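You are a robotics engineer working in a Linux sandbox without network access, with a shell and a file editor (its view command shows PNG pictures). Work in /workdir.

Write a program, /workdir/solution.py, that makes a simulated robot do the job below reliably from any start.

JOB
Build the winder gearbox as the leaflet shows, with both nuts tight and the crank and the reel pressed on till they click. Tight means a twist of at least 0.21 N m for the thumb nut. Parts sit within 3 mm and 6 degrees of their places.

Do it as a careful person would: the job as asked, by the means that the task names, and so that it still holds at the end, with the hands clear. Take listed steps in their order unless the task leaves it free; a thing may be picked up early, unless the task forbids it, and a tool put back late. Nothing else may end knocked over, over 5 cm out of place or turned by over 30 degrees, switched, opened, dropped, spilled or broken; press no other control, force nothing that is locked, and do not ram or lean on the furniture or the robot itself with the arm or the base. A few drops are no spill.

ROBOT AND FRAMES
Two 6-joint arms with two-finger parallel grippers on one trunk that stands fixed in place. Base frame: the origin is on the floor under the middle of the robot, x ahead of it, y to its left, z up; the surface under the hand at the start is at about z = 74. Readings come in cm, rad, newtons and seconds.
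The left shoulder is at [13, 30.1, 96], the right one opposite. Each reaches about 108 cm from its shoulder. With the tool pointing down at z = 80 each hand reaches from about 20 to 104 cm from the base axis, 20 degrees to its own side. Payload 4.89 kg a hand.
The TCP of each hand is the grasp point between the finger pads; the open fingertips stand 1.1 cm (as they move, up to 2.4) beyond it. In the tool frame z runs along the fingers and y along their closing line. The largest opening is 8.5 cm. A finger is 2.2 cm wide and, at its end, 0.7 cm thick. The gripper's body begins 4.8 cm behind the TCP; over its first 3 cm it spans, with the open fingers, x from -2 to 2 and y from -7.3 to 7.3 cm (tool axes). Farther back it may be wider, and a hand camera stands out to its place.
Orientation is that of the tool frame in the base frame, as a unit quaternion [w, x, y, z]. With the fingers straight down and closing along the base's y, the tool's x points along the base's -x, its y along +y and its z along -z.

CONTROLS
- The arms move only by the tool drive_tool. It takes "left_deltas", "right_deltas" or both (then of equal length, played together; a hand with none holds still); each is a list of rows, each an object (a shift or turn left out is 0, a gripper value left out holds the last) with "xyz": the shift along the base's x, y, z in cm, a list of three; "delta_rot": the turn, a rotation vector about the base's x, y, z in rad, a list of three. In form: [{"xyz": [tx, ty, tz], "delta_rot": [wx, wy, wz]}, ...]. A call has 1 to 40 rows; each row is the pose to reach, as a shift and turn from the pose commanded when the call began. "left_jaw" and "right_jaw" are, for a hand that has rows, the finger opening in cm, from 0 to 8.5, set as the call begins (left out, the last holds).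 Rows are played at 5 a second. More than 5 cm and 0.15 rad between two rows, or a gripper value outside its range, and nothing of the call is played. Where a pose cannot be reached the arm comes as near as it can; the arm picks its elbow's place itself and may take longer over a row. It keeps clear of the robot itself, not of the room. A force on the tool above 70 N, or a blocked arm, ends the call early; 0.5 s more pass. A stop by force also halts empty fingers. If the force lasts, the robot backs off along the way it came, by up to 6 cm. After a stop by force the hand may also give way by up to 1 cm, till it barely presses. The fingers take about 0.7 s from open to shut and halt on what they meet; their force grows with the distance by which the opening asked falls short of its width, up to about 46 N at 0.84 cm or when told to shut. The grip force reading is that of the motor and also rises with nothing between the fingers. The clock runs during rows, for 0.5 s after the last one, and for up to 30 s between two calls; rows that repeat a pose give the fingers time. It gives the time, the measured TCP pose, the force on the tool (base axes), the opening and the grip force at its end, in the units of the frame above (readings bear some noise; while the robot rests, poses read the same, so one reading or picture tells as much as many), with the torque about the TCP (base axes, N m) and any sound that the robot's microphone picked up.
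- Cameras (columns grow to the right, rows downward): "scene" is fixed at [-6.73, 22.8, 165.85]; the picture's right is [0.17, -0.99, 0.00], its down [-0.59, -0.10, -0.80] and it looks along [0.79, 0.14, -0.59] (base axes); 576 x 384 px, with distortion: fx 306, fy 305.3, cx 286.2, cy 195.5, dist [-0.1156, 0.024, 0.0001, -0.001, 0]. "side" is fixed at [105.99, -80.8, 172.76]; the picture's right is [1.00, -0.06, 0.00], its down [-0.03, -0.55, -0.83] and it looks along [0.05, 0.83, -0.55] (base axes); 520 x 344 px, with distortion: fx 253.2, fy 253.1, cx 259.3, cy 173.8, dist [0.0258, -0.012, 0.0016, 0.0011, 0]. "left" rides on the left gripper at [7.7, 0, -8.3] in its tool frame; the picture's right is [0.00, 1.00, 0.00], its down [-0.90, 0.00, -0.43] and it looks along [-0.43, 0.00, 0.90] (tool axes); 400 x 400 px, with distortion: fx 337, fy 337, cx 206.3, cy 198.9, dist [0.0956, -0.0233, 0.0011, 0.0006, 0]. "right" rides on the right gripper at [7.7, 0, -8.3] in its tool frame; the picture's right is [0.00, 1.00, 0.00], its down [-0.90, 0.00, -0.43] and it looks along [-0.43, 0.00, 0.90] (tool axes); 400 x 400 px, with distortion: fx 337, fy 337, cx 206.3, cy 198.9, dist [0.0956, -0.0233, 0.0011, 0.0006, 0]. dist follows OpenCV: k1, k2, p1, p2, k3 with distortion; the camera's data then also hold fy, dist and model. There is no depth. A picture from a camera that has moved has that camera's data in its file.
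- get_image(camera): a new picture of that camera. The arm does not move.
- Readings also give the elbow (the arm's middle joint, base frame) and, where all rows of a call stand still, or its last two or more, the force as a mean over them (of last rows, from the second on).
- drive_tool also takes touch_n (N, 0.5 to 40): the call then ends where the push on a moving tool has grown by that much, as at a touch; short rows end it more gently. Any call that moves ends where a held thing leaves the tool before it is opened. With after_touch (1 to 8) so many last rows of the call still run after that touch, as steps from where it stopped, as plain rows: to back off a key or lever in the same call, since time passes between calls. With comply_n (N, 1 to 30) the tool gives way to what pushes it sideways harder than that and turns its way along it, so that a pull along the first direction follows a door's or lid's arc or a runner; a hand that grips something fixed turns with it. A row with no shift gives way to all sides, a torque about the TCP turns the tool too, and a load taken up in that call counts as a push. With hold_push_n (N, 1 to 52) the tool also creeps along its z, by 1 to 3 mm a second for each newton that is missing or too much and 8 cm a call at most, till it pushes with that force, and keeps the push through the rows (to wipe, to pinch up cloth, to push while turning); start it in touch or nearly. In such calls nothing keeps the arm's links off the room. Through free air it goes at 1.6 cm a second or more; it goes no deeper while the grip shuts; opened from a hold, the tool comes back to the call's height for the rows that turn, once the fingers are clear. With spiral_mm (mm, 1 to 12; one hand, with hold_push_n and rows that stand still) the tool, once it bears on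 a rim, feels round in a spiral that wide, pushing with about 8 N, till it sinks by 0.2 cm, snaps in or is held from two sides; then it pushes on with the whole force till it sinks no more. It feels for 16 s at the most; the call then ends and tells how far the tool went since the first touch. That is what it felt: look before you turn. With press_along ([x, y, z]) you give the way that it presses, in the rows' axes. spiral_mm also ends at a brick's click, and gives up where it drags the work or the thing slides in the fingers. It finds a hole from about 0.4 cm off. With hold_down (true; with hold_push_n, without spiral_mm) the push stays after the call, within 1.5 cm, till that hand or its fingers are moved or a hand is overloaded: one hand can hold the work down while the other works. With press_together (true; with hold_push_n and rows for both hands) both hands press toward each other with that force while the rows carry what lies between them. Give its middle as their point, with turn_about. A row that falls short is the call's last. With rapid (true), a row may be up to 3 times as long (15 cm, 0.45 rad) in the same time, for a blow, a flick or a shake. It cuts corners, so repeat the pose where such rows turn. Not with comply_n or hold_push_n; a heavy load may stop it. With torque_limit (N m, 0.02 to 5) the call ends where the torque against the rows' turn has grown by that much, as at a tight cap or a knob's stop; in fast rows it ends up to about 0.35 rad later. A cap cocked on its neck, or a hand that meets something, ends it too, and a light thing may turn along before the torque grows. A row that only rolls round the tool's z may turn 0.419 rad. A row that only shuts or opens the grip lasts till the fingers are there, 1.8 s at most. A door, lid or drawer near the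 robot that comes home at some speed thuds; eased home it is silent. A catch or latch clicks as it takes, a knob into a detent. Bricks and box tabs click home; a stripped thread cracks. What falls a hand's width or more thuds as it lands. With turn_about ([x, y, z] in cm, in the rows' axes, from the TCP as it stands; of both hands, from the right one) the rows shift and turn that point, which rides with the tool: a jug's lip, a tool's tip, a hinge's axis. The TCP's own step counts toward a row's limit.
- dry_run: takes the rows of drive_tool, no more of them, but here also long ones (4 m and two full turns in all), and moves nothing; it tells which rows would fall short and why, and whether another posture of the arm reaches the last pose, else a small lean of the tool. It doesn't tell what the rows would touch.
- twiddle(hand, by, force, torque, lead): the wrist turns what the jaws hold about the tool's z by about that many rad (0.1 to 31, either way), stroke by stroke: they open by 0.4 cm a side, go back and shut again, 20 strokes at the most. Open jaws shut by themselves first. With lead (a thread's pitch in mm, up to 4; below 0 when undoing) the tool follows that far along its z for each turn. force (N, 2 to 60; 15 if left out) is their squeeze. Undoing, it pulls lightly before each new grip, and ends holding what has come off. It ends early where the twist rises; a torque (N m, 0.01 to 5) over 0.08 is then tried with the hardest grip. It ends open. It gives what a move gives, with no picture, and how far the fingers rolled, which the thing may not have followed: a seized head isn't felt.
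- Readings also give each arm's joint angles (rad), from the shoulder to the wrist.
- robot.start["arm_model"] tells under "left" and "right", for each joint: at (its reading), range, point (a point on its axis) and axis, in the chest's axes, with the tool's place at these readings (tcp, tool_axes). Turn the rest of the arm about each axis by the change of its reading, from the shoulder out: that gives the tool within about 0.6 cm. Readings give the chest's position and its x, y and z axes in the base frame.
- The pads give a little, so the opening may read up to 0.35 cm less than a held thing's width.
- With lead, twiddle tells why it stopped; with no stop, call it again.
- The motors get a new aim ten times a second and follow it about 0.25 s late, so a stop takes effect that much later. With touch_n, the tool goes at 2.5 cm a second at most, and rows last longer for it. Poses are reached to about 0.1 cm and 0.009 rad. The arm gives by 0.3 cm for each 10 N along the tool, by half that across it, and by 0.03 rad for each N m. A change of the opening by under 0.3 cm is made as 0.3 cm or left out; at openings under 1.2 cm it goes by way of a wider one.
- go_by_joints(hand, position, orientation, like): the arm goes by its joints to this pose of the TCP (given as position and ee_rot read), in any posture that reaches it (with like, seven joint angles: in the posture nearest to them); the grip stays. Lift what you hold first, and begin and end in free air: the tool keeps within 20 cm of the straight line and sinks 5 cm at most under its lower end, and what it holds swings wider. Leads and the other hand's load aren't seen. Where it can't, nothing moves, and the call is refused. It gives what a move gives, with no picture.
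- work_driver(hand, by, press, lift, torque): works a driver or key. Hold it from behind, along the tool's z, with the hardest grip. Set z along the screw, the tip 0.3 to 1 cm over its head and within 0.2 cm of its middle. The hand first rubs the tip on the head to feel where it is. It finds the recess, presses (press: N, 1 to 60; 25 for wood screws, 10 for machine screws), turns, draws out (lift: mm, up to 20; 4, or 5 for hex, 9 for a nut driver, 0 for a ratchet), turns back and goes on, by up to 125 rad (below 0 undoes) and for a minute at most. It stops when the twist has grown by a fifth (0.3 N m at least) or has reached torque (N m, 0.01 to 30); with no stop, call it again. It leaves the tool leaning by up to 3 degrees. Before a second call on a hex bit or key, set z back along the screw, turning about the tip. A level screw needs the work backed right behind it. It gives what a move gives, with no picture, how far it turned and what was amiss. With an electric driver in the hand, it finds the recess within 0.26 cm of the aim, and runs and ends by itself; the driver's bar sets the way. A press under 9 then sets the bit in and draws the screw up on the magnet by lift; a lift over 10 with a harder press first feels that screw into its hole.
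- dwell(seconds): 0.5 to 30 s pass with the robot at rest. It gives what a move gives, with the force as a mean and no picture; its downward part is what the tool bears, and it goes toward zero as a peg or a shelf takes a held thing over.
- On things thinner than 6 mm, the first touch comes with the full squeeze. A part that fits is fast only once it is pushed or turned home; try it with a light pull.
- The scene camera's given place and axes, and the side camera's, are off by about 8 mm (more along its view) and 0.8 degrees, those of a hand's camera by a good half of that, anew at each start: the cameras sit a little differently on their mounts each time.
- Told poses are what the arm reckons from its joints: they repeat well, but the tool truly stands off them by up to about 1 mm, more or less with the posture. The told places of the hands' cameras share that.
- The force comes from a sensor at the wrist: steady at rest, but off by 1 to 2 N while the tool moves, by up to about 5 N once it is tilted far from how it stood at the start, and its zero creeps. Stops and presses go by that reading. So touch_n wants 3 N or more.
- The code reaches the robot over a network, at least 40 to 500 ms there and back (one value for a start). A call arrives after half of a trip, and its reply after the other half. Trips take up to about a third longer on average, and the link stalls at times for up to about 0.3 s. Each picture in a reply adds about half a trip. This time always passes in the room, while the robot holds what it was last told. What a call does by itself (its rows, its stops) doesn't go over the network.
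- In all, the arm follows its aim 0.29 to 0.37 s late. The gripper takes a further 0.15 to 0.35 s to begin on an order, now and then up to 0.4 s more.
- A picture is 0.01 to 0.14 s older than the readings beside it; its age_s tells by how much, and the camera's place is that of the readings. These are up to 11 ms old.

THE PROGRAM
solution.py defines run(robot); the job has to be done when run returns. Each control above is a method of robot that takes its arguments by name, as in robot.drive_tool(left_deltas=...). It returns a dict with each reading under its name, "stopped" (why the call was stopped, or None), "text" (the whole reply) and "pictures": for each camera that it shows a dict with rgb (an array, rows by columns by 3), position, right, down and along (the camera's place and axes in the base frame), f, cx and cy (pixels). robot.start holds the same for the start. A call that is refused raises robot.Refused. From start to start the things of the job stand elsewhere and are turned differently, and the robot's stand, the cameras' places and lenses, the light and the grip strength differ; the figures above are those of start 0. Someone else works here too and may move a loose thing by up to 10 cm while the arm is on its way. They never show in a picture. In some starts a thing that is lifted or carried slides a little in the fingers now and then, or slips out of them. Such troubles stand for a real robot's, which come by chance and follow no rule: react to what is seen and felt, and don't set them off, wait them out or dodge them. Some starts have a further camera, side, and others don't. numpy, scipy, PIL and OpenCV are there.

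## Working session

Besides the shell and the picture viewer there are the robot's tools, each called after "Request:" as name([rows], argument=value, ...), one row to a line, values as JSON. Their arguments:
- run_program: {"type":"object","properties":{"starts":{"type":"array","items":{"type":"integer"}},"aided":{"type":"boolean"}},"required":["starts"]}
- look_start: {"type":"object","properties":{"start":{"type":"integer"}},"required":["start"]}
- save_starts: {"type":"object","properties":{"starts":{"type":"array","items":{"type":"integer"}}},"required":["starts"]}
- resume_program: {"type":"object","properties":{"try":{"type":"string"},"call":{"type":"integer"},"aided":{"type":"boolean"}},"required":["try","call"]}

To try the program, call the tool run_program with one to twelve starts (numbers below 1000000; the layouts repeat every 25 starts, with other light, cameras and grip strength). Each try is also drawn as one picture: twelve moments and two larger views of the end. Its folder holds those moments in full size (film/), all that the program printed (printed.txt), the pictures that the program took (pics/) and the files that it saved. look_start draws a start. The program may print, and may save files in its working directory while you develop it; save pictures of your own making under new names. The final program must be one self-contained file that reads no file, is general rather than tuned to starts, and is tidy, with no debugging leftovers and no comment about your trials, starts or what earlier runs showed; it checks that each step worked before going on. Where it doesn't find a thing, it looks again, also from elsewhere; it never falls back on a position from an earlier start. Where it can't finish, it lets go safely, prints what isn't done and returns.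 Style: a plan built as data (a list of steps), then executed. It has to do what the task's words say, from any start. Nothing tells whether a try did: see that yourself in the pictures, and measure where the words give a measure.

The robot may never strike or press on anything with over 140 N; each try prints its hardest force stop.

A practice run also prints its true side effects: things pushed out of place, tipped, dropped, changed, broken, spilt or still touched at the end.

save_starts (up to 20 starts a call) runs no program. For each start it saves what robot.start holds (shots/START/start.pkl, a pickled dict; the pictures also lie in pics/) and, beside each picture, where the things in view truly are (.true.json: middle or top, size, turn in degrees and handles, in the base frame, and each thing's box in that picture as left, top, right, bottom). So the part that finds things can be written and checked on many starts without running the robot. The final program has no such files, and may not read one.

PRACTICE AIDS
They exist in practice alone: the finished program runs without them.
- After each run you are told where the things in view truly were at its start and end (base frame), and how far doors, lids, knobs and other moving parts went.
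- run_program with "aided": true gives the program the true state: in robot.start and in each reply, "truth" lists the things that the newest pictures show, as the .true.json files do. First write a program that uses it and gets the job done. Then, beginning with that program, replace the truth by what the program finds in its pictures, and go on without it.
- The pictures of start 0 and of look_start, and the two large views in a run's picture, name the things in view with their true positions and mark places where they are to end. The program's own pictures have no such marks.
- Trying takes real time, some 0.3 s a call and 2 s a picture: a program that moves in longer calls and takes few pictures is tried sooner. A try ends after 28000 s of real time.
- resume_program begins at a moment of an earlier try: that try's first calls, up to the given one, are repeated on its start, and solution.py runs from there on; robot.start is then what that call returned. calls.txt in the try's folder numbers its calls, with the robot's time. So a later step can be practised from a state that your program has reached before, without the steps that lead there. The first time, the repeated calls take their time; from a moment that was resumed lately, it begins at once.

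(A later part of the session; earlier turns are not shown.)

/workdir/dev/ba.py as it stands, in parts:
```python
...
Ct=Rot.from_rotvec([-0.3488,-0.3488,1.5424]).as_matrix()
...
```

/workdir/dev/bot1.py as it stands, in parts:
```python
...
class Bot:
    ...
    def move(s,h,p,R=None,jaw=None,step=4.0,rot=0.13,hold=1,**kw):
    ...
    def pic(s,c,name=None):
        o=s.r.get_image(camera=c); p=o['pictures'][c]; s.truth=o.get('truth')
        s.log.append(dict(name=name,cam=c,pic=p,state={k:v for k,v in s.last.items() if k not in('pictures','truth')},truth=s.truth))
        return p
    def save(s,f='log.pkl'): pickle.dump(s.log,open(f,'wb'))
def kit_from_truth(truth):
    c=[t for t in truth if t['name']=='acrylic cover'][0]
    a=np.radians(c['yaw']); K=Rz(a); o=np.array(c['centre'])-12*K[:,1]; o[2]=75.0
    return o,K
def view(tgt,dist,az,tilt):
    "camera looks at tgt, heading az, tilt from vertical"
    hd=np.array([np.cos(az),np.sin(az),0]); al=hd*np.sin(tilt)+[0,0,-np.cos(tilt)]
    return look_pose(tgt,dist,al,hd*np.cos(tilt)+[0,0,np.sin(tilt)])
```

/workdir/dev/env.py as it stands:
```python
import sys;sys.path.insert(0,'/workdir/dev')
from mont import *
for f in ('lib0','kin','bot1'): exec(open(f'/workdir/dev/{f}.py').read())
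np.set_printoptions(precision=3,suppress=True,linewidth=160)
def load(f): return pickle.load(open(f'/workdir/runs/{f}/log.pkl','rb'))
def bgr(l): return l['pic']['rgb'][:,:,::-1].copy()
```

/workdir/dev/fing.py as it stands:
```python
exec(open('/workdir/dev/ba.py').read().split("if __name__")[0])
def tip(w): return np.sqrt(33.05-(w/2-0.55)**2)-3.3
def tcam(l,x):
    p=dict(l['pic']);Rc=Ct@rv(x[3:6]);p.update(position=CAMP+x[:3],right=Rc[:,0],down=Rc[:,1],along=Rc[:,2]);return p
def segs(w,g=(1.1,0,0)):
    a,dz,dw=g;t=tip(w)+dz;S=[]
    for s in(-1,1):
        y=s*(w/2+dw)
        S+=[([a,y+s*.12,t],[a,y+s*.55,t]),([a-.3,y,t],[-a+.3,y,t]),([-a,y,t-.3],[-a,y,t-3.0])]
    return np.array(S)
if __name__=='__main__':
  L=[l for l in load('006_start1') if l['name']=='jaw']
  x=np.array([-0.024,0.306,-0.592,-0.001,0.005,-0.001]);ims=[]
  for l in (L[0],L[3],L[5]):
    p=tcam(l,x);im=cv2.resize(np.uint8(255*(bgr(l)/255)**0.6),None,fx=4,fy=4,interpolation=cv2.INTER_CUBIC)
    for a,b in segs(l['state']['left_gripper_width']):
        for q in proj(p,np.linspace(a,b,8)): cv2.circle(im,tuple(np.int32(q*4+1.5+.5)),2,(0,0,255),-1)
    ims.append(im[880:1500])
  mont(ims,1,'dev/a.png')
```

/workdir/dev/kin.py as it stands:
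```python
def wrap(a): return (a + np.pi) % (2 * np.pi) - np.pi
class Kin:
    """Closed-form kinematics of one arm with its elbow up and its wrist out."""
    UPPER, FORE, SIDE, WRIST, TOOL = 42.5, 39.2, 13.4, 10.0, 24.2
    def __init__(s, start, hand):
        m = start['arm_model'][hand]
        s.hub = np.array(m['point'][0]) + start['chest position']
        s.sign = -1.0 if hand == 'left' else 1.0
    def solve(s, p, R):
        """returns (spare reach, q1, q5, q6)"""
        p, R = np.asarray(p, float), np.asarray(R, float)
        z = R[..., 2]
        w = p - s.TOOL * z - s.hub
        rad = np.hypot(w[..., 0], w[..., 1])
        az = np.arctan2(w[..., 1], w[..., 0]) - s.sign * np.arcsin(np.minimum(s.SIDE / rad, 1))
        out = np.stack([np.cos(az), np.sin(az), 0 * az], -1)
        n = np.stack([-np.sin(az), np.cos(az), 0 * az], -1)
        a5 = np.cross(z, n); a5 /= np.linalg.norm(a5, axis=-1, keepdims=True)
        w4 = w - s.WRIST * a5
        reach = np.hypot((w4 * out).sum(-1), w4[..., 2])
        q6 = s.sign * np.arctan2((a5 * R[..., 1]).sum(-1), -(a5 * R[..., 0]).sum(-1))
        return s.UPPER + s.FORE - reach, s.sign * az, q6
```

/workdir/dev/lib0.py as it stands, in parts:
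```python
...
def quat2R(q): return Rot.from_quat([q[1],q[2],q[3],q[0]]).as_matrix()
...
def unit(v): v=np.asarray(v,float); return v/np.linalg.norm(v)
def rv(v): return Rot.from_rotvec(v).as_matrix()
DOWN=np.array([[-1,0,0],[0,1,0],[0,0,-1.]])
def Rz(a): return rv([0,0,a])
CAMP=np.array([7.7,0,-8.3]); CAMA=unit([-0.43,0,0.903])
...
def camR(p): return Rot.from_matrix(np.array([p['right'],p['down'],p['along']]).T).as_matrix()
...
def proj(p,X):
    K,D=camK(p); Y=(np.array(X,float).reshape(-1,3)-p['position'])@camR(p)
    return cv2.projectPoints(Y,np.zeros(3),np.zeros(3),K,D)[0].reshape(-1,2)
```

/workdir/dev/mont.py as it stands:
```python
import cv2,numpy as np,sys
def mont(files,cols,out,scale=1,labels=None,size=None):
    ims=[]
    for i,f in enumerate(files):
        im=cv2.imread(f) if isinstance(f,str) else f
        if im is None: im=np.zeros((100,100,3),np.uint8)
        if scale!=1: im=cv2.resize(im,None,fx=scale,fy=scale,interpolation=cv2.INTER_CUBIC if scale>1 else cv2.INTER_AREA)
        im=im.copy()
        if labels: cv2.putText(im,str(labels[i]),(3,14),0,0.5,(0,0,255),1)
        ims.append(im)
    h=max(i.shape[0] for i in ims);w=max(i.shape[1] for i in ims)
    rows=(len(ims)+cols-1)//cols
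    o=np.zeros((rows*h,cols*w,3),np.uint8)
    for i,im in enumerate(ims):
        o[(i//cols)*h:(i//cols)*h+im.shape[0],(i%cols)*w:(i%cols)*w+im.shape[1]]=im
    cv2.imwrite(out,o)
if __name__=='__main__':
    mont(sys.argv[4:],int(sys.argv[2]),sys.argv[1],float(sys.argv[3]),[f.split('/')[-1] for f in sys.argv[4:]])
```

View /workdir/dev/a.png

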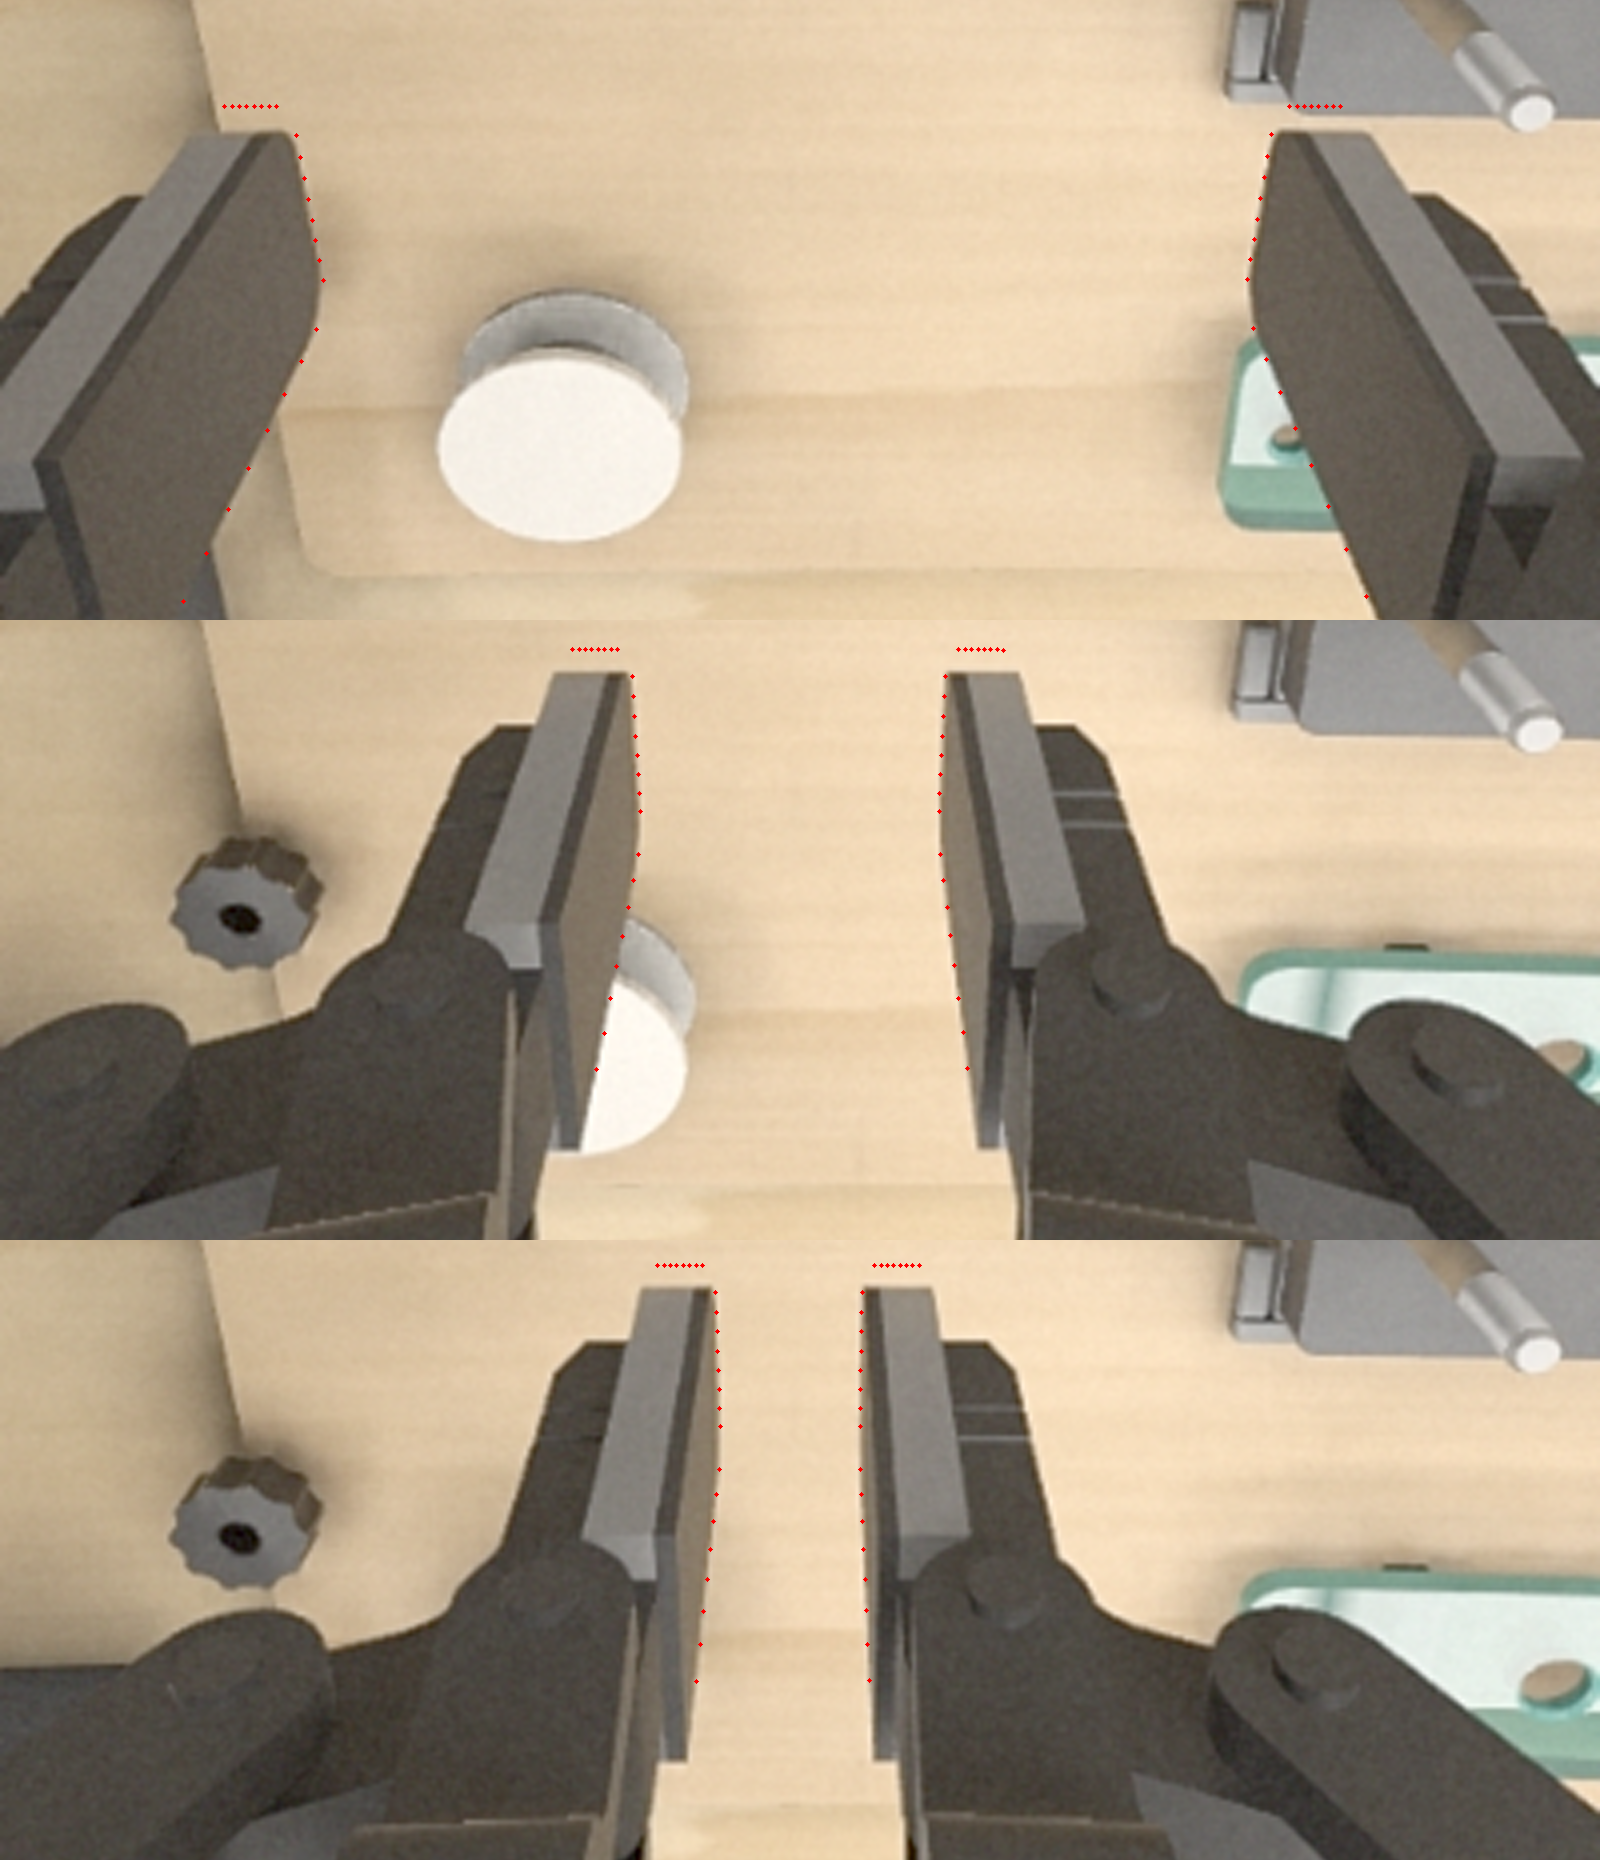

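```bash
cd /workdir; cat > dev/fing2.py <<'E'
exec(open('/workdir/dev/fing.py').read().split("if __name__=='__main__':\n  L=[l")[0])
def measure(l,x,w,g,reach):
    p=tcam(l,x);gray=l['pic']['rgb'].astype(np.float32).mean(2);out=[]
    for k,(a,b) in enumerate(segs(w,g)):
        ts=np.linspace(0,1,6);P=a+(b-a)*ts[:,None];uv=proj(p,P);t=unit(uv[-1]-uv[0]);n=np.array([t[1],-t[0]])
        ref=np.array([0,-1.]) if k%3==0 else np.array([1. if k<3 else -1,0])
        n*=np.sign(n@ref)
        s=np.arange(-reach,reach+.01,.25)
        for ti,q in zip(ts,uv):
            Q=q+s[:,None]*n
            if Q.max()>398 or Q.min()<1: continue
            v=ndi.map_coordinates(gray,Q.T[::-1],order=1);d=ndi.gaussian_filter1d(v,3,order=1,mode='nearest');i=d.argmax()
            if d[i]<3 or i in(0,len(s)-1): continue
            o=s[i]+.25*.5*(d[i-1]-d[i+1])/(d[i-1]-2*d[i]+d[i+1])
            out.append((k,ti,q+o*n,n))
    return out
def resid(l,x,w,g,M):
    S=segs(w,g);P=np.array([S[k,0]+(S[k,1]-S[k,0])*t for k,t,_,_ in M]);return ((proj(tcam(l,x),P)-np.array([m[2] for m in M]))*np.array([m[3] for m in M])).sum(1)
if __name__=='__main__':
  g=(1.1,0,0);X=[]
  for st in range(25):
    d=pickle.load(open(f'shots/{st}/start.pkl','rb'))
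    for h in('left','right'):
        l={'pic':d['pictures'][h]};x=np.zeros(6);w=8.52
        for reach in (25,20,10,5,3):
            M=measure(l,x,w,g,reach)
            if len(M)<8: break
            r=least_squares(lambda v:np.r_[resid(l,np.r_[v,0,0,0],w,g,M),v*.5],x[:3],loss='cauchy',f_scale=reach/5);x[:3]=r.x
        e=np.sqrt((r.fun**2).mean())
        if e<1 and len(M)>25: X.append(x[:3])
  X=np.array(X);print(len(X),X.mean(0),X.std(0))
  for run,h,x0 in(('006_start1','left',[-0.024,0.306,-0.592,-0.001,0.005,-0.001]),('006_start2','right',[-0.101,-0.109,0.106,-0.005,0.005,0.002])):
    L=[l for l in load(run) if l['name']=='jaw'][:6];x=np.array(x0);g=np.array([1.1,0,0]);W=[l['state'][h+'_gripper_width'] for l in L]
    for free in('g','x','xg'):
      x=np.array(x0);g=np.array([1.1,0,0])
      for reach in(8,4,2.5):
        M=[measure(l,x,w,g,reach) for l,w in zip(L,W)]
        f=lambda v:np.concatenate([resid(l,v[:6],w,v[6:],m) for l,w,m in zip(L,W,M)]+[(v[:6]-x0)*(np.array([.01]*3+[1e4]*3) if 'x' in free else 1e4),(v[6:]-[1.1,0,0])*(.01 if 'g' in free else 1e4)])
        r=least_squares(f,np.r_[x,g],loss='soft_l1',f_scale=.5,x_scale='jac');x,g=r.x[:6],r.x[6:]
      print(run,free,x,g,np.sqrt((r.fun**2).mean()),[resid(l,x,w,g,m)[[q[0]%3==0 for q in m]].mean().round(2) for l,w,m in zip(L,W,M)])
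E
python3 dev/fing2.py
```

```text
5 [ 0.156 -0.168  0.08 ] [0.16  0.256 0.171]
006_start1 g [-0.024  0.306 -0.592 -0.001  0.005 -0.001] [ 0.964 -0.17  -0.022] 0.4477221171022784 [np.float64(0.03), np.float64(0.17), np.float64(-0.01), np.float64(0.12), np.float64(0.01), np.float64(0.05)]
006_start1 x [ 0.117  0.307 -0.433 -0.001  0.005 -0.001] [ 1.1 -0.   0. ] 0.75669338039164 [np.float64(0.09), np.float64(0.23), np.float64(0.05), np.float64(0.17), np.float64(0.07), np.float64(0.11)]
006_start1 xg [ 0.092  0.308 -0.572 -0.001  0.005 -0.001] [ 0.987 -0.007  0.007] 0.13125079534542153 [np.float64(0.16), np.float64(0.14), np.float64(-0.11), np.float64(0.0), np.float64(-0.11), np.float64(-0.07)]
006_start2 g [-0.101 -0.109  0.106 -0.005  0.005  0.002] [ 0.956 -0.139 -0.02 ] 0.5160426924248981 [np.float64(0.15), np.float64(-0.15), np.float64(-0.05), np.float64(0.07), np.float64(0.13), np.float64(0.15)]
006_start2 x [ 0.051 -0.119  0.229 -0.005  0.005  0.002] [ 1.1 -0.   0. ] 0.7338486849864704 [np.float64(0.24), np.float64(-0.09), np.float64(0.01), np.float64(0.12), np.float64(0.18), np.float64(0.2)]
006_start2 xg [-0.014 -0.124  0.128 -0.005  0.005  0.002] [ 0.978 -0.022  0.003] 0.19351377360992145 [np.float64(0.27), np.float64(-0.18), np.float64(-0.12), np.float64(-0.03), np.float64(0.02), np.float64(0.04)]
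```

```bash
cd /workdir; python3 -c "
exec(open('dev/ba.py').read().split('if __name')[0])
for run in ('006_start1','006_start2'):
  D=[]
  for l in load(run):
    s=l['state'];h=l['cam'];Rt=camR(l['pic'])@Ct.T
    D.append(np.r_[10*(l['pic']['position']-Rt@CAMP-s[h+'_position']),1000*Rot.from_matrix(Rt@quat2R(s[h+'_ee_rot']).T).as_rotvec()])
  print(np.array(D).T.round(1))
D=[]
for st in range(25):
  d=pickle.load(open(f'shots/{st}/start.pkl','rb'))
  for h in ('left','right'):
    p=d['pictures'][h];Rt=camR(p)@Ct.T;D.append(np.r_[10*(p['position']-Rt@CAMP-d[h+'_position']),1000*Rot.from_matrix(Rt@quat2R(d[h+'_ee_rot']).T).as_rotvec()])
print(np.mean(D,0),np.std(D,0))
"
```

```text
[[-0.5 -0.5 -0.  -0.6 -0.1 -0.4 -0.3 -0.1 -0.5 -0.8 -0.7  0.2 -0.5 -0.8 -0.5 -0.7 -0.2 -0.2 -0.4 -0.4 -0.4 -0.2  0.   0.   0.   0.   0.   0. ]
 [ 0.4  0.6  0.   0.7  0.2  0.5  0.6  0.2  0.5  0.6  0.7  1.   0.4  0.5  0.6  0.5  0.5  0.5  0.4  0.3  0.3  0.2 -1.2 -1.1 -1.1 -1.1 -1.1 -1.1]
 [ 0.3  0.7  0.6  0.7  0.4  0.6  0.5  0.7  0.6  0.5  0.5  0.3  0.6  0.5  0.6  0.7  0.4  0.4  0.5  0.5  0.5  0.6 -0.  -0.  -0.  -0.  -0.  -0. ]
 [-0.3 -0.4 -0.4  0.5 -1.1  0.2 -0.3  1.3 -1.6  0.3 -0.4 -0.1  0.7 -0.8 -1.6  0.9  1.   1.  -0.7 -0.6 -0.6 -1.1  0.3  0.4  0.4  0.4  0.4  0.4]
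 [ 0.5  0.8  1.1 -0.3  1.  -0.7  0.4 -1.3  0.8  0.3  1.2  1.3  0.3 -1.4  0.8 -1.1 -1.1 -1.1 -1.2 -0.2 -0.2  0.1  0.5  0.5  0.5  0.5  0.5  0.5]
 [-0.1  0.4  2.2  0.5 -0.8 -1.1  0.1  0.6 -0.7 -0.6 -0.6  2.1 -0.2 -1.2 -0.3 -0.3 -0.4 -0.4  0.   0.7  0.7  0.5  1.6  1.6  1.6  1.5  1.5  1.6]]
[[-0.7 -0.6 -0.7 -0.5 -0.5 -0.7 -0.4 -0.3 -0.4 -0.7 -0.4 -0.6 -0.8 -0.7 -0.6 -0.4 -0.7 -0.6 -0.8 -0.9  0.5  0.5  0.5  0.5  0.5  0.5]
 [ 0.3  0.2  0.5  0.2  0.1  0.2  0.3  0.2  0.4  0.5  0.6  0.5  0.2  0.2  0.1  0.3  0.1 -0.   0.2 -0.   0.5  0.6  0.6  0.6  0.6  0.6]
 [ 0.2  0.1 -0.1  0.1 -0.   0.3 -0.  -0.2 -0.3 -0.3 -0.4 -0.3  0.4 -0.  -0.1  0.1  0.1  0.1  0.1  0.1  0.6  0.6  0.6  0.6  0.6  0.6]
 [-1.  -1.4 -1.4 -0.7 -0.5 -0.1 -1.5 -0.6 -1.6 -1.5 -1.3 -2.7 -0.7 -2.1 -1.3 -1.2 -1.4 -1.2 -1.4 -1.3 -0.7 -0.7 -0.7 -0.7 -0.7 -0.7]
 [-1.1  0.3  1.   0.1 -1.5 -0.5 -0.5 -0.5 -0.4  0.8 -0.9  0.6  1.7 -0.3  0.   0.2  0.5  0.2  0.1  0.4  0.8  0.7  0.7  0.7  0.7  0.7]
 [-0.3 -0.1 -0.1 -0.8 -1.9 -0.9  0.1 -1.8 -1.4  0.3 -0.7 -1.5 -0.9 -1.3 -1.2 -1.   0.   0.5  0.1  0.4 -0.  -0.1 -0.1 -0.  -0.1 -0.1]]
[ 0.166  0.002  0.209  0.037 -0.166 -0.019] [0.673 0.61  0.452 1.03  1.106 0.924]
```

```bash
cd /workdir
cat > dev/ex3.py <<'E'
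def plan_view(b,h,T,dist,spin,px=(206,185)):
    k=b.kin[h]; out=unit(np.r_[(T-k.hub)[:2],0]); ax=np.cross([0,0,-1.],out)
    c=unit([(px[0]-206.3)/337,(px[1]-198.9)/337,1]); Ct=Rot.from_rotvec([-0.3488,-0.3488,1.5424]).as_matrix()
    for lean in range(0,50,5):
        R=rv(ax*np.radians(lean))@Rz(spin)@DOWN
        p=T-R@(CAMP+dist*Ct@c)
        low=min((p+R@[0,s*4.6,1.1])[2] for s in(-1,1))
        if low<84: p=p-R@Ct@c*(84-low)/abs((R@Ct@c)[2])
        if k.solve(p,R)[0]>1.5: break
    return p,R
def run(robot):
    t0=time.time()
    b=Bot(robot); o,K=kit_from_truth(b.truth)
    h,g=('left','right') if o[1]>0 else ('right','left')
    b.move(g,[40,-35 if g=='right' else 35,105])
    a0=np.arctan2(K[1,1],K[0,1]); T=o+[0,0,2]; known=[]
    def note():
        for t in b.truth:
            if not any(t['name']==q['name'] and np.linalg.norm(np.subtract(t['centre'],q['centre']))<.5 for q in known): known.append(t)
    note()
    for az,tilt,dist,w in [(0,25,30,8.5),(0,45,26,2),(90,10,25,4),(180,25,25,8.5)]:
        p,R=view(T,dist,a0+np.radians(az),np.radians(tilt))
        b.move(h,p,R,jaw=w,hold=2); b.pic(h,'base'); note()
    for x,y in [(-32,-4),(-30,10),(-11,14),(-11,-4),(11,-4),(11,15),(30,14),(30,-4)]:
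        T=o+K@[x,y,0]; sp=np.arctan2(*(T-b.kin[h].hub)[1::-1])
        b.move(h,*plan_view(b,h,T,33,sp,(206,160))); b.pic(h,'survey'); note()
    parts=[t for t in known if t['name'] in ('crank gear','short spacer','long spacer','double gear','reel gear','metal pillar','thumb nut','crank','take-up reel')]
    parts+=[t for t in known if t['name']=='steel axle'][1:2]
    parts.sort(key=lambda t:-(np.array(t['centre'])-o)@K[:,0])
    for t in parts:
        T=np.array(t['centre']); sp=np.arctan2(*(T-b.kin[h].hub)[1::-1])
        for px in (106,306):
            b.move(h,*plan_view(b,h,T,20,sp,(px,170))); b.pic(h,'close'); b.log[-1]['part']=t
    b.log[0]['known']=known; b.log[0]['kit']=(o,K)
    b.save(); print(len(parts),time.time()-t0)
E
cat dev/lib0.py dev/kin.py dev/bot1.py dev/ex3.py > solution.py
```

```text
(no output)
```

Request:
run_program(starts=[0,2,3,9,10,15,18,21], aided=true)

```text
start 0: the program ran to its end; ended at 98 s after 81 calls; force stops 0; side effects: none; picture: runs/007_start0/film.png
truly, at the start (base frame, cm): crank gear middle [81.2, 56.6, 77.5], turned 162.0 degrees; short spacer middle [57.5, 10.5, 75.5], turned -35.0 degrees; long spacer middle [64.8, 16.8, 76.0], turned 104.0 degrees; double gear middle [87.9, 47.6, 76.0], turned -70.0 degrees; double gear middle [100.2, 58.7, 75.7], turned -79.0 degrees; reel gear middle [73.3, 51.1, 76.5], turned -157.0 degrees; short spacer middle [55.2, 8.6, 75.5], turned -20.0 degrees; metal pillar middle [60.7, 15.7, 76.5], turned -59.0 degrees; metal pillar middle [54.2, 4.9, 75.5], turned 18.0 degrees; acrylic cover middle [81.0, 27.9, 76.5], turned -135.0 degrees; thumb nut middle [52.9, 32.2, 75.2], turned 38.0 degrees; thumb nut middle [54.5, 20.6, 75.7], turned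 120.0 degrees; crank middle [45.3, 22.0, 75.9], turned 105.0 degrees; take-up reel middle [89.2, 25.8, 75.8], turned 49.0 degrees; address label middle [52.5, -3.7, 81.5], turned -135.0 degrees; label feeder middle [55.9, -7.1, 77.7], turned -135.0 degrees
truly, at the end (base frame, cm): steel axle middle [102.7, 47.5, 77.5], turned -135.0 degrees; steel axle middle [99.8, 44.7, 77.5], turned -135.0 degrees; crank gear middle [81.2, 56.6, 77.5], turned 162.0 degrees; double gear middle [87.9, 47.6, 76.0], turned -70.0 degrees; double gear middle [100.2, 58.7, 75.7], turned -79.0 degrees; reel gear middle [73.3, 51.1, 76.5], turned -157.0 degrees; metal pillar middle [60.7, 15.7, 76.5], turned -59.0 degrees; metal pillar middle [54.2, 4.9, 75.5], turned 18.0 degrees; acrylic cover middle [81.0, 27.9, 76.5], turned -135.0 degrees; thumb nut middle [52.9, 32.2, 75.2], turned 38.0 degrees; thumb nut middle [54.5, 20.6, 75.7], turned 120.0 degrees; crank middle [45.3, 22.0, 75.9], turned 105.0 degrees; take-up reel middle [89.2, 25.8, 75.8], turned 49.0 degrees; dice pack middle [110.3, 55.2, 74.9], turned -131.0 degrees; badge tin middle [116.0, 49.5, 74.8], turned -145.0 degrees; lead plug middle [120.2, 68.8, 74.7], turned -135.0 degrees
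14 126.07595181465149

start 2: the program ran to its end; ended at 87 s after 81 calls; force stops 0; side effects: none; picture: runs/007_start2/film.png
truly, at the start (base frame, cm): steel axle middle [97.2, -44.0, 77.5], turned -180.0 degrees; steel axle middle [93.2, -44.0, 77.5], turned -180.0 degrees; steel axle middle [89.2, -44.0, 77.5], turned -180.0 degrees; crank gear middle [93.4, -18.3, 76.9], turned -54.0 degrees; short spacer middle [55.7, -21.4, 75.5], turned 14.0 degrees; long spacer middle [73.0, -19.7, 75.0], turned 173.0 degrees; double gear middle [84.6, -21.4, 76.0], turned 8.0 degrees; double gear middle [102.6, -20.8, 76.0], turned -86.0 degrees; reel gear middle [104.9, -27.8, 76.5], turned -12.0 degrees; metal pillar middle [38.8, -25.4, 76.5], turned 35.0 degrees; metal pillar middle [45.6, -38.9, 76.5], turned 60.0 degrees; acrylic cover middle [72.0, -42.5, 76.5], turned -180.0 degrees; thumb nut middle [37.3, -29.9, 75.3], turned 52.0 degrees; thumb nut middle [53.4, -38.8, 75.7], turned -53.0 degrees; crank middle [48.0, -26.8, 75.9], turned 68.0 degrees; take-up reel middle [52.8, -52.8, 75.1], turned 147.0 degrees
truly, at the end (base frame, cm): crank gear middle [93.4, -18.3, 76.9], turned -54.0 degrees; short spacer middle [55.7, -21.4, 75.5], turned 14.0 degrees; long spacer middle [73.0, -19.7, 75.0], turned 173.0 degrees; double gear middle [84.6, -21.4, 76.0], turned 8.0 degrees; double gear middle [102.6, -20.8, 76.0], turned -86.0 degrees; reel gear middle [104.9, -27.8, 76.5], turned -12.0 degrees; metal pillar middle [38.8, -25.4, 76.5], turned 35.0 degrees; metal pillar middle [45.6, -38.9, 76.5], turned 60.0 degrees; acrylic cover middle [72.0, -42.5, 76.5], turned -180.0 degrees; thumb nut middle [37.3, -29.9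, 75.3], turned 52.0 degrees; thumb nut middle [53.4, -38.8, 75.7], turned -53.0 degrees; crank middle [48.0, -26.8, 75.9], turned 68.0 degrees; take-up reel middle [52.8, -52.8, 75.1], turned 147.0 degrees; dice pack middle [112.0, -44.0, 74.9], turned -176.0 degrees; badge tin middle [112.0, -52.0, 74.8], turned 170.0 degrees; lead plug middle [128.7, -41.3, 74.7], turned -180.0 degrees
14 114.987877368927

start 3: the program ran to its end; ended at 87 s after 81 calls; force stops 0; side effects: none; picture: runs/007_start3/film.png
truly, at the start (base frame, cm): steel axle middle [102.7, 40.4, 77.5], turned -135.0 degrees; steel axle middle [99.8, 37.6, 77.5], turned -135.0 degrees; steel axle middle [97.0, 34.8, 77.5], turned -135.0 degrees; crank gear middle [83.7, 40.7, 77.5], turned -77.0 degrees; double gear middle [90.5, 38.5, 76.0], turned 40.0 degrees; double gear middle [98.0, 53.6, 75.7], turned -42.0 degrees; reel gear middle [85.3, 58.7, 76.2], turned -2.0 degrees; short spacer middle [67.3, 34.4, 75.5], turned 17.0 degrees; metal pillar middle [53.3, 6.6, 76.5], turned 8.0 degrees; metal pillar middle [44.2, 6.1, 74.9], turned 132.0 degrees; acrylic cover middle [81.0, 20.9, 76.5], turned -135.0 degrees; thumb nut middle [59.3, 31.4, 75.2], turned -179.0 degrees; thumb nut middle [72.1, 38.5, 75.7], turned 10.0 degrees; crank middle [53.1, -2.3, 75.0], turned 10.0 degrees; take-up reel middle [70.9, 3.3, 76.1], turned 90.0 degrees; address label middle [52.5, -10.8, 81.5], turned -135.0 degrees
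truly, at the end (base frame, cm): steel axle middle [102.7, 40.4, 77.5], turned -135.0 degrees; steel axle middle [99.8, 37.6, 77.5], turned -135.0 degrees; crank gear middle [83.7, 40.7, 77.5], turned -77.0 degrees; double gear middle [90.5, 38.5, 76.0], turned 40.0 degrees; double gear middle [98.0, 53.6, 75.7], turned -42.0 degrees; reel gear middle [85.3, 58.7, 76.2], turned -2.0 degrees; metal pillar middle [53.3, 6.6, 76.5], turned 8.0 degrees; metal pillar middle [44.2, 6.1, 74.9], turned 132.0 degrees; acrylic cover middle [81.0, 20.9, 76.5], turned -135.0 degrees; thumb nut middle [59.3, 31.4, 75.2], turned -179.0 degrees; thumb nut middle [72.1, 38.5, 75.7], turned 10.0 degrees; take-up reel middle [70.9, 3.3, 76.1], turned 90.0 degrees; dice pack middle [110.3, 48.1, 74.9], turned -131.0 degrees; badge tin middle [116.0, 42.4, 74.8], turned -145.0 degrees; lead plug middle [120.2, 61.7, 74.7], turned -135.0 degrees; motor lead middle [114.1, 72.9, 74.3]
14 118.57274746894836

start 9: the program ran to its end; ended at 115 s after 81 calls; force stops 0; side effects: none; picture: runs/007_start9/film.png
truly, at the start (base frame, cm): crank gear middle [68.8, 52.8, 77.5], turned 113.0 degrees; short spacer middle [41.2, 25.7, 75.5], turned -123.0 degrees; long spacer middle [55.3, 38.7, 76.0], turned -27.0 degrees; double gear middle [76.9, 58.7, 76.0], turned 141.0 degrees; double gear middle [97.1, 56.9, 76.0], turned 61.0 degrees; reel gear middle [87.3, 46.2, 76.5], turned -30.0 degrees; metal pillar middle [48.0, 35.9, 74.9], turned 45.0 degrees; metal pillar middle [57.6, 27.6, 76.5], turned 73.0 degrees; acrylic cover middle [77.4, 31.5, 76.5], turned -135.0 degrees; thumb nut middle [38.6, 21.1, 75.2], turned 158.0 degrees; thumb nut middle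 [45.9, 15.9, 75.7], turned -59.0 degrees; crank middle [52.2, 21.8, 75.9], turned 71.0 degrees; take-up reel middle [76.1, 17.8, 75.1], turned -51.0 degrees; address label middle [49.0, -0.2, 81.5], turned -135.0 degrees; label feeder middle [52.4, -3.6, 77.7], turned -135.0 degrees; gearbox base middle [68.9, 40.0, 78.6], turned -135.0 degrees
truly, at the end (base frame, cm): steel axle middle [99.1, 51.1, 77.5], turned -135.0 degrees; steel axle middle [96.3, 48.2, 77.5], turned -135.0 degrees; steel axle middle [93.5, 45.4, 77.5], turned -135.0 degrees; steel axle middle [90.7, 42.6, 77.5], turned -135.0 degrees; crank gear middle [68.8, 52.8, 77.5], turned 113.0 degrees; short spacer middle [41.2, 25.7, 75.5], turned -123.0 degrees; long spacer middle [55.3, 38.7, 76.0], turned -27.0 degrees; double gear middle [76.9, 58.7, 76.0], turned 141.0 degrees; double gear middle [97.1, 56.9, 76.0], turned 61.0 degrees; reel gear middle [87.3, 46.2, 76.5], turned -30.0 degrees; metal pillar middle [48.0, 35.9, 74.9], turned 45.0 degrees; metal pillar middle [57.6, 27.6, 76.5], turned 73.0 degrees; acrylic cover middle [77.4, 31.5, 76.5], turned -135.0 degrees; thumb nut middle [38.6, 21.1, 75.2], turned 158.0 degrees; thumb nut middle [45.9, 15.9, 75.7], turned -59.0 degrees; crank middle [52.2, 21.8, 75.9], turned 71.0 degrees
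14 144.71123909950256

start 10: the program ran to its end; ended at 101 s after 81 calls; force stops 0; side effects: none; picture: runs/007_start10/film.png
truly, at the start (base frame, cm): steel axle middle [94.2, 32.0, 77.5], turned -135.0 degrees; crank gear middle [89.2, 49.3, 77.5], turned 113.0 degrees; short spacer middle [68.3, 32.8, 75.5], turned -45.0 degrees; long spacer middle [46.2, 5.1, 74.7], turned -45.0 degrees; double gear middle [94.3, 58.1, 75.6], turned 93.0 degrees; double gear middle [100.2, 51.8, 75.6], turned 159.0 degrees; reel gear middle [70.4, 43.8, 76.2], turned 83.0 degrees; short spacer middle [50.9, 20.6, 75.5], turned 35.0 degrees; metal pillar middle [64.5, 10.6, 76.5], turned -67.0 degrees; metal pillar middle [60.6, 27.8, 76.5], turned 34.0 degrees; acrylic cover middle [81.0, 20.9, 76.5], turned -135.0 degrees; thumb nut middle [51.3, 1.5, 75.3], turned -10.0 degrees; thumb nut middle [63.7, 33.7, 75.7], turned 57.0 degrees; crank middle [44.6, 11.5, 75.9], turned -69.0 degrees; take-up reel middle [65.7, -4.2, 75.9], turned 152.0 degrees; address label middle [52.5, -10.8, 81.5], turned -135.0 degrees
truly, at the end (base frame, cm): steel axle middle [94.2, 32.0, 77.5], turned -135.0 degrees; crank gear middle [89.2, 49.3, 77.5], turned 113.0 degrees; long spacer middle [46.2, 5.1, 74.7], turned -45.0 degrees; double gear middle [94.3, 58.1, 75.6], turned 93.0 degrees; double gear middle [100.2, 51.8, 75.6], turned 159.0 degrees; reel gear middle [70.4, 43.8, 76.2], turned 83.0 degrees; short spacer middle [50.9, 20.6, 75.5], turned 35.0 degrees; metal pillar middle [64.5, 10.6, 76.5], turned -67.0 degrees; metal pillar middle [60.6, 27.8, 76.5], turned 34.0 degrees; acrylic cover middle [81.0, 20.9, 76.5], turned -135.0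 degrees; thumb nut middle [63.7, 33.7, 75.7], turned 57.0 degrees; crank middle [44.6, 11.5, 75.9], turned -69.0 degrees; take-up reel middle [65.7, -4.2, 75.9], turned 152.0 degrees; dice pack middle [110.3, 48.1, 74.9], turned -131.0 degrees; badge tin middle [116.0, 42.4, 74.8], turned -145.0 degrees; lead plug middle [120.2, 61.7, 74.7], turned -135.0 degrees
14 127.36767148971558

start 15: the program ran to its end; ended at 104 s after 81 calls; force stops 0; side effects: none; picture: runs/007_start15/film.png
truly, at the start (base frame, cm): steel axle middle [97.0, 34.8, 77.5], turned -135.0 degrees; steel axle middle [94.2, 32.0, 77.5], turned -135.0 degrees; crank gear middle [98.9, 59.1, 75.2], turned -52.0 degrees; short spacer middle [59.8, 26.2, 75.5], turned 131.0 degrees; long spacer middle [69.2, 34.8, 76.0], turned 164.0 degrees; double gear middle [82.1, 47.4, 76.0], turned 59.0 degrees; double gear middle [91.3, 42.9, 76.0], turned 178.0 degrees; reel gear middle [61.7, 34.7, 76.2], turned 156.0 degrees; short spacer middle [55.4, -0.2, 75.5], turned -134.0 degrees; metal pillar middle [57.1, 5.6, 76.5], turned -19.0 degrees; metal pillar middle [51.4, 24.0, 75.5], turned -86.0 degrees; acrylic cover middle [81.0, 20.9, 76.5], turned -135.0 degrees; thumb nut middle [54.8, 14.9, 75.7], turned -141.0 degrees; thumb nut middle [43.0, 9.7, 75.3], turned 140.0 degrees; crank middle [47.2, 13.0, 75.9], turned -14.0 degrees; take-up reel middle [70.5, -3.6, 75.1], turned -151.0 degrees
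truly, at the end (base frame, cm): crank gear middle [98.9, 59.1, 75.2], turned -52.0 degrees; double gear middle [82.1, 47.4, 76.0], turned 59.0 degrees; double gear middle [91.3, 42.9, 76.0], turned 178.0 degrees; reel gear middle [61.7, 34.7, 76.2], turned 156.0 degrees; short spacer middle [55.4, -0.2, 75.5], turned -134.0 degrees; metal pillar middle [57.1, 5.6, 76.5], turned -19.0 degrees; metal pillar middle [51.4, 24.0, 75.5], turned -86.0 degrees; acrylic cover middle [81.0, 20.9, 76.5], turned -135.0 degrees; thumb nut middle [54.8, 14.9, 75.7], turned -141.0 degrees; thumb nut middle [43.0, 9.7, 75.3], turned 140.0 degrees; crank middle [47.2, 13.0, 75.9], turned -14.0 degrees; take-up reel middle [70.5, -3.6, 75.1], turned -151.0 degrees; dice pack middle [110.3, 48.1, 74.9], turned -131.0 degrees; badge tin middle [116.0, 42.4, 74.8], turned -145.0 degrees; lead plug middle [120.2, 61.7, 74.7], turned -135.0 degrees; motor lead middle [114.1, 72.9, 74.3]
14 128.49083518981934

start 18: the program ran to its end; ended at 117 s after 81 calls; force stops 0; side effects: none; picture: runs/007_start18/film.png
truly, at the start (base frame, cm): steel axle middle [94.2, 32.0, 77.5], turned -135.0 degrees; crank gear middle [89.2, 40.1, 77.5], turned 141.0 degrees; short spacer middle [56.9, 13.9, 75.5], turned -50.0 degrees; long spacer middle [51.3, 6.0, 76.0], turned 116.0 degrees; double gear middle [69.1, 39.0, 76.0], turned 51.0 degrees; double gear middle [97.7, 49.7, 76.0], turned 178.0 degrees; reel gear middle [84.8, 52.8, 76.5], turned -46.0 degrees; short spacer middle [81.2, 26.3, 75.5], turned 157.0 degrees; metal pillar middle [61.9, 34.4, 75.5], turned -152.0 degrees; metal pillar middle [62.2, 16.8, 76.5], turned -116.0 degrees; acrylic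 cover middle [81.0, 20.9, 76.5], turned -135.0 degrees; thumb nut middle [49.4, 23.3, 74.8], turned 22.0 degrees; thumb nut middle [42.4, 9.4, 75.4], turned -44.0 degrees; crank middle [47.2, 17.7, 75.8], turned -60.0 degrees; take-up reel middle [81.0, 4.8, 75.1], turned 109.0 degrees; address label middle [52.5, -10.8, 81.5], turned -135.0 degrees
truly, at the end (base frame, cm): steel axle middle [102.7, 40.4, 77.5], turned -135.0 degrees; steel axle middle [99.8, 37.6, 77.5], turned -135.0 degrees; steel axle middle [97.0, 34.8, 77.5], turned -135.0 degrees; steel axle middle [94.2, 32.0, 77.5], turned -135.0 degrees; crank gear middle [89.2, 40.1, 77.5], turned 141.0 degrees; short spacer middle [56.9, 13.9, 75.5], turned -50.0 degrees; long spacer middle [51.3, 6.0, 76.0], turned 116.0 degrees; double gear middle [69.1, 39.0, 76.0], turned 51.0 degrees; double gear middle [97.7, 49.7, 76.0], turned 178.0 degrees; reel gear middle [84.8, 52.8, 76.5], turned -46.0 degrees; short spacer middle [81.2, 26.3, 75.5], turned 157.0 degrees; metal pillar middle [61.9, 34.4, 75.5], turned -152.0 degrees; metal pillar middle [62.2, 16.8, 76.5], turned -116.0 degrees; acrylic cover middle [81.0, 20.9, 76.5], turned -135.0 degrees; thumb nut middle [49.4, 23.3, 74.8], turned 22.0 degrees; thumb nut middle [42.4, 9.4, 75.4], turned -44.0 degrees
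14 141.9166774749756

start 21: the program ran to its end; ended at 86 s after 81 calls; force stops 0; side effects: none; picture: runs/007_start21/film.png
truly, at the start (base frame, cm): steel axle middle [93.5, 45.4, 77.5], turned -135.0 degrees; steel axle middle [90.7, 42.6, 77.5], turned -135.0 degrees; crank gear middle [97.5, 67.0, 75.2], turned -56.0 degrees; long spacer middle [46.3, 33.4, 75.0], turned -119.0 degrees; double gear middle [76.7, 61.4, 76.0], turned -132.0 degrees; double gear middle [89.7, 49.6, 76.0], turned 42.0 degrees; reel gear middle [64.8, 47.6, 76.5], turned 107.0 degrees; short spacer middle [50.6, 17.4, 75.5], turned 89.0 degrees; metal pillar middle [48.8, 8.1, 74.9], turned -46.0 degrees; metal pillar middle [41.8, 16.2, 74.9], turned -45.0 degrees; acrylic cover middle [77.4, 31.5, 76.5], turned -135.0 degrees; thumb nut middle [51.0, 35.6, 75.7], turned 84.0 degrees; thumb nut middle [43.0, 29.6, 75.0], turned -34.0 degrees; crank middle [50.0, 24.7, 75.9], turned 81.0 degrees; take-up reel middle [72.7, 13.6, 75.1], turned 81.0 degrees; address label middle [49.0, -0.2, 81.5], turned -135.0 degrees
truly, at the end (base frame, cm): steel axle middle [99.1, 51.1, 77.5], turned -135.0 degrees; crank gear middle [97.5, 67.0, 75.2], turned -56.0 degrees; double gear middle [76.7, 61.4, 76.0], turned -132.0 degrees; double gear middle [89.7, 49.6, 76.0], turned 42.0 degrees; reel gear middle [64.8, 47.6, 76.5], turned 107.0 degrees; metal pillar middle [48.8, 8.1, 74.9], turned -46.0 degrees; metal pillar middle [41.8, 16.2, 74.9], turned -45.0 degrees; acrylic cover middle [77.4, 31.5, 76.5], turned -135.0 degrees; thumb nut middle [51.0, 35.6, 75.7], turned 84.0 degrees; thumb nut middle [43.0, 29.6, 75.0], turned -34.0 degrees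; crank middle [50.0, 24.7, 75.9], turned 81.0 degrees; take-up reel middle [72.7, 13.6, 75.1], turned 81.0 degrees; dice pack middle [106.8, 58.7, 74.9], turned -131.0 degrees; badge tin middle [112.4, 53.0, 74.8], turned -145.0 degrees; lead plug middle [116.7, 72.3, 74.7], turned -135.0 degrees; motor lead middle [110.6, 83.6, 74.3]
14 117.67813515663147
```

```bash
cd /workdir; cat > dev/crops.py <<'E'
exec(open('dev/env.py').read())
import glob
def crops(names,out,half,scale,cols,both=True):
    ims=[];labs=[]
    for f in sorted(glob.glob('runs/007_*')):
        L=load(f[5:])
        for i,l in enumerate([l for l in L if l['name']=='close']):
            if l['part']['name'] in names and (both or i%2==0):
                u,v=proj(l['pic'],l['part']['centre'])[0].astype(int)
                ims.append(cv2.getRectSubPix(bgr(l),(2*half,2*half),(float(u),float(v))));labs.append(f[14:]+' T%d'%l['part']['tilt'])
    mont(ims,cols,out,scale,labs)
crops(['metal pillar','short spacer'],'dev/a.png',45,1.9,11)
crops(['crank','thumb nut'],'dev/b.png',60,1.6,10)
E
python3 dev/crops.py
```

```text
(no output)
```

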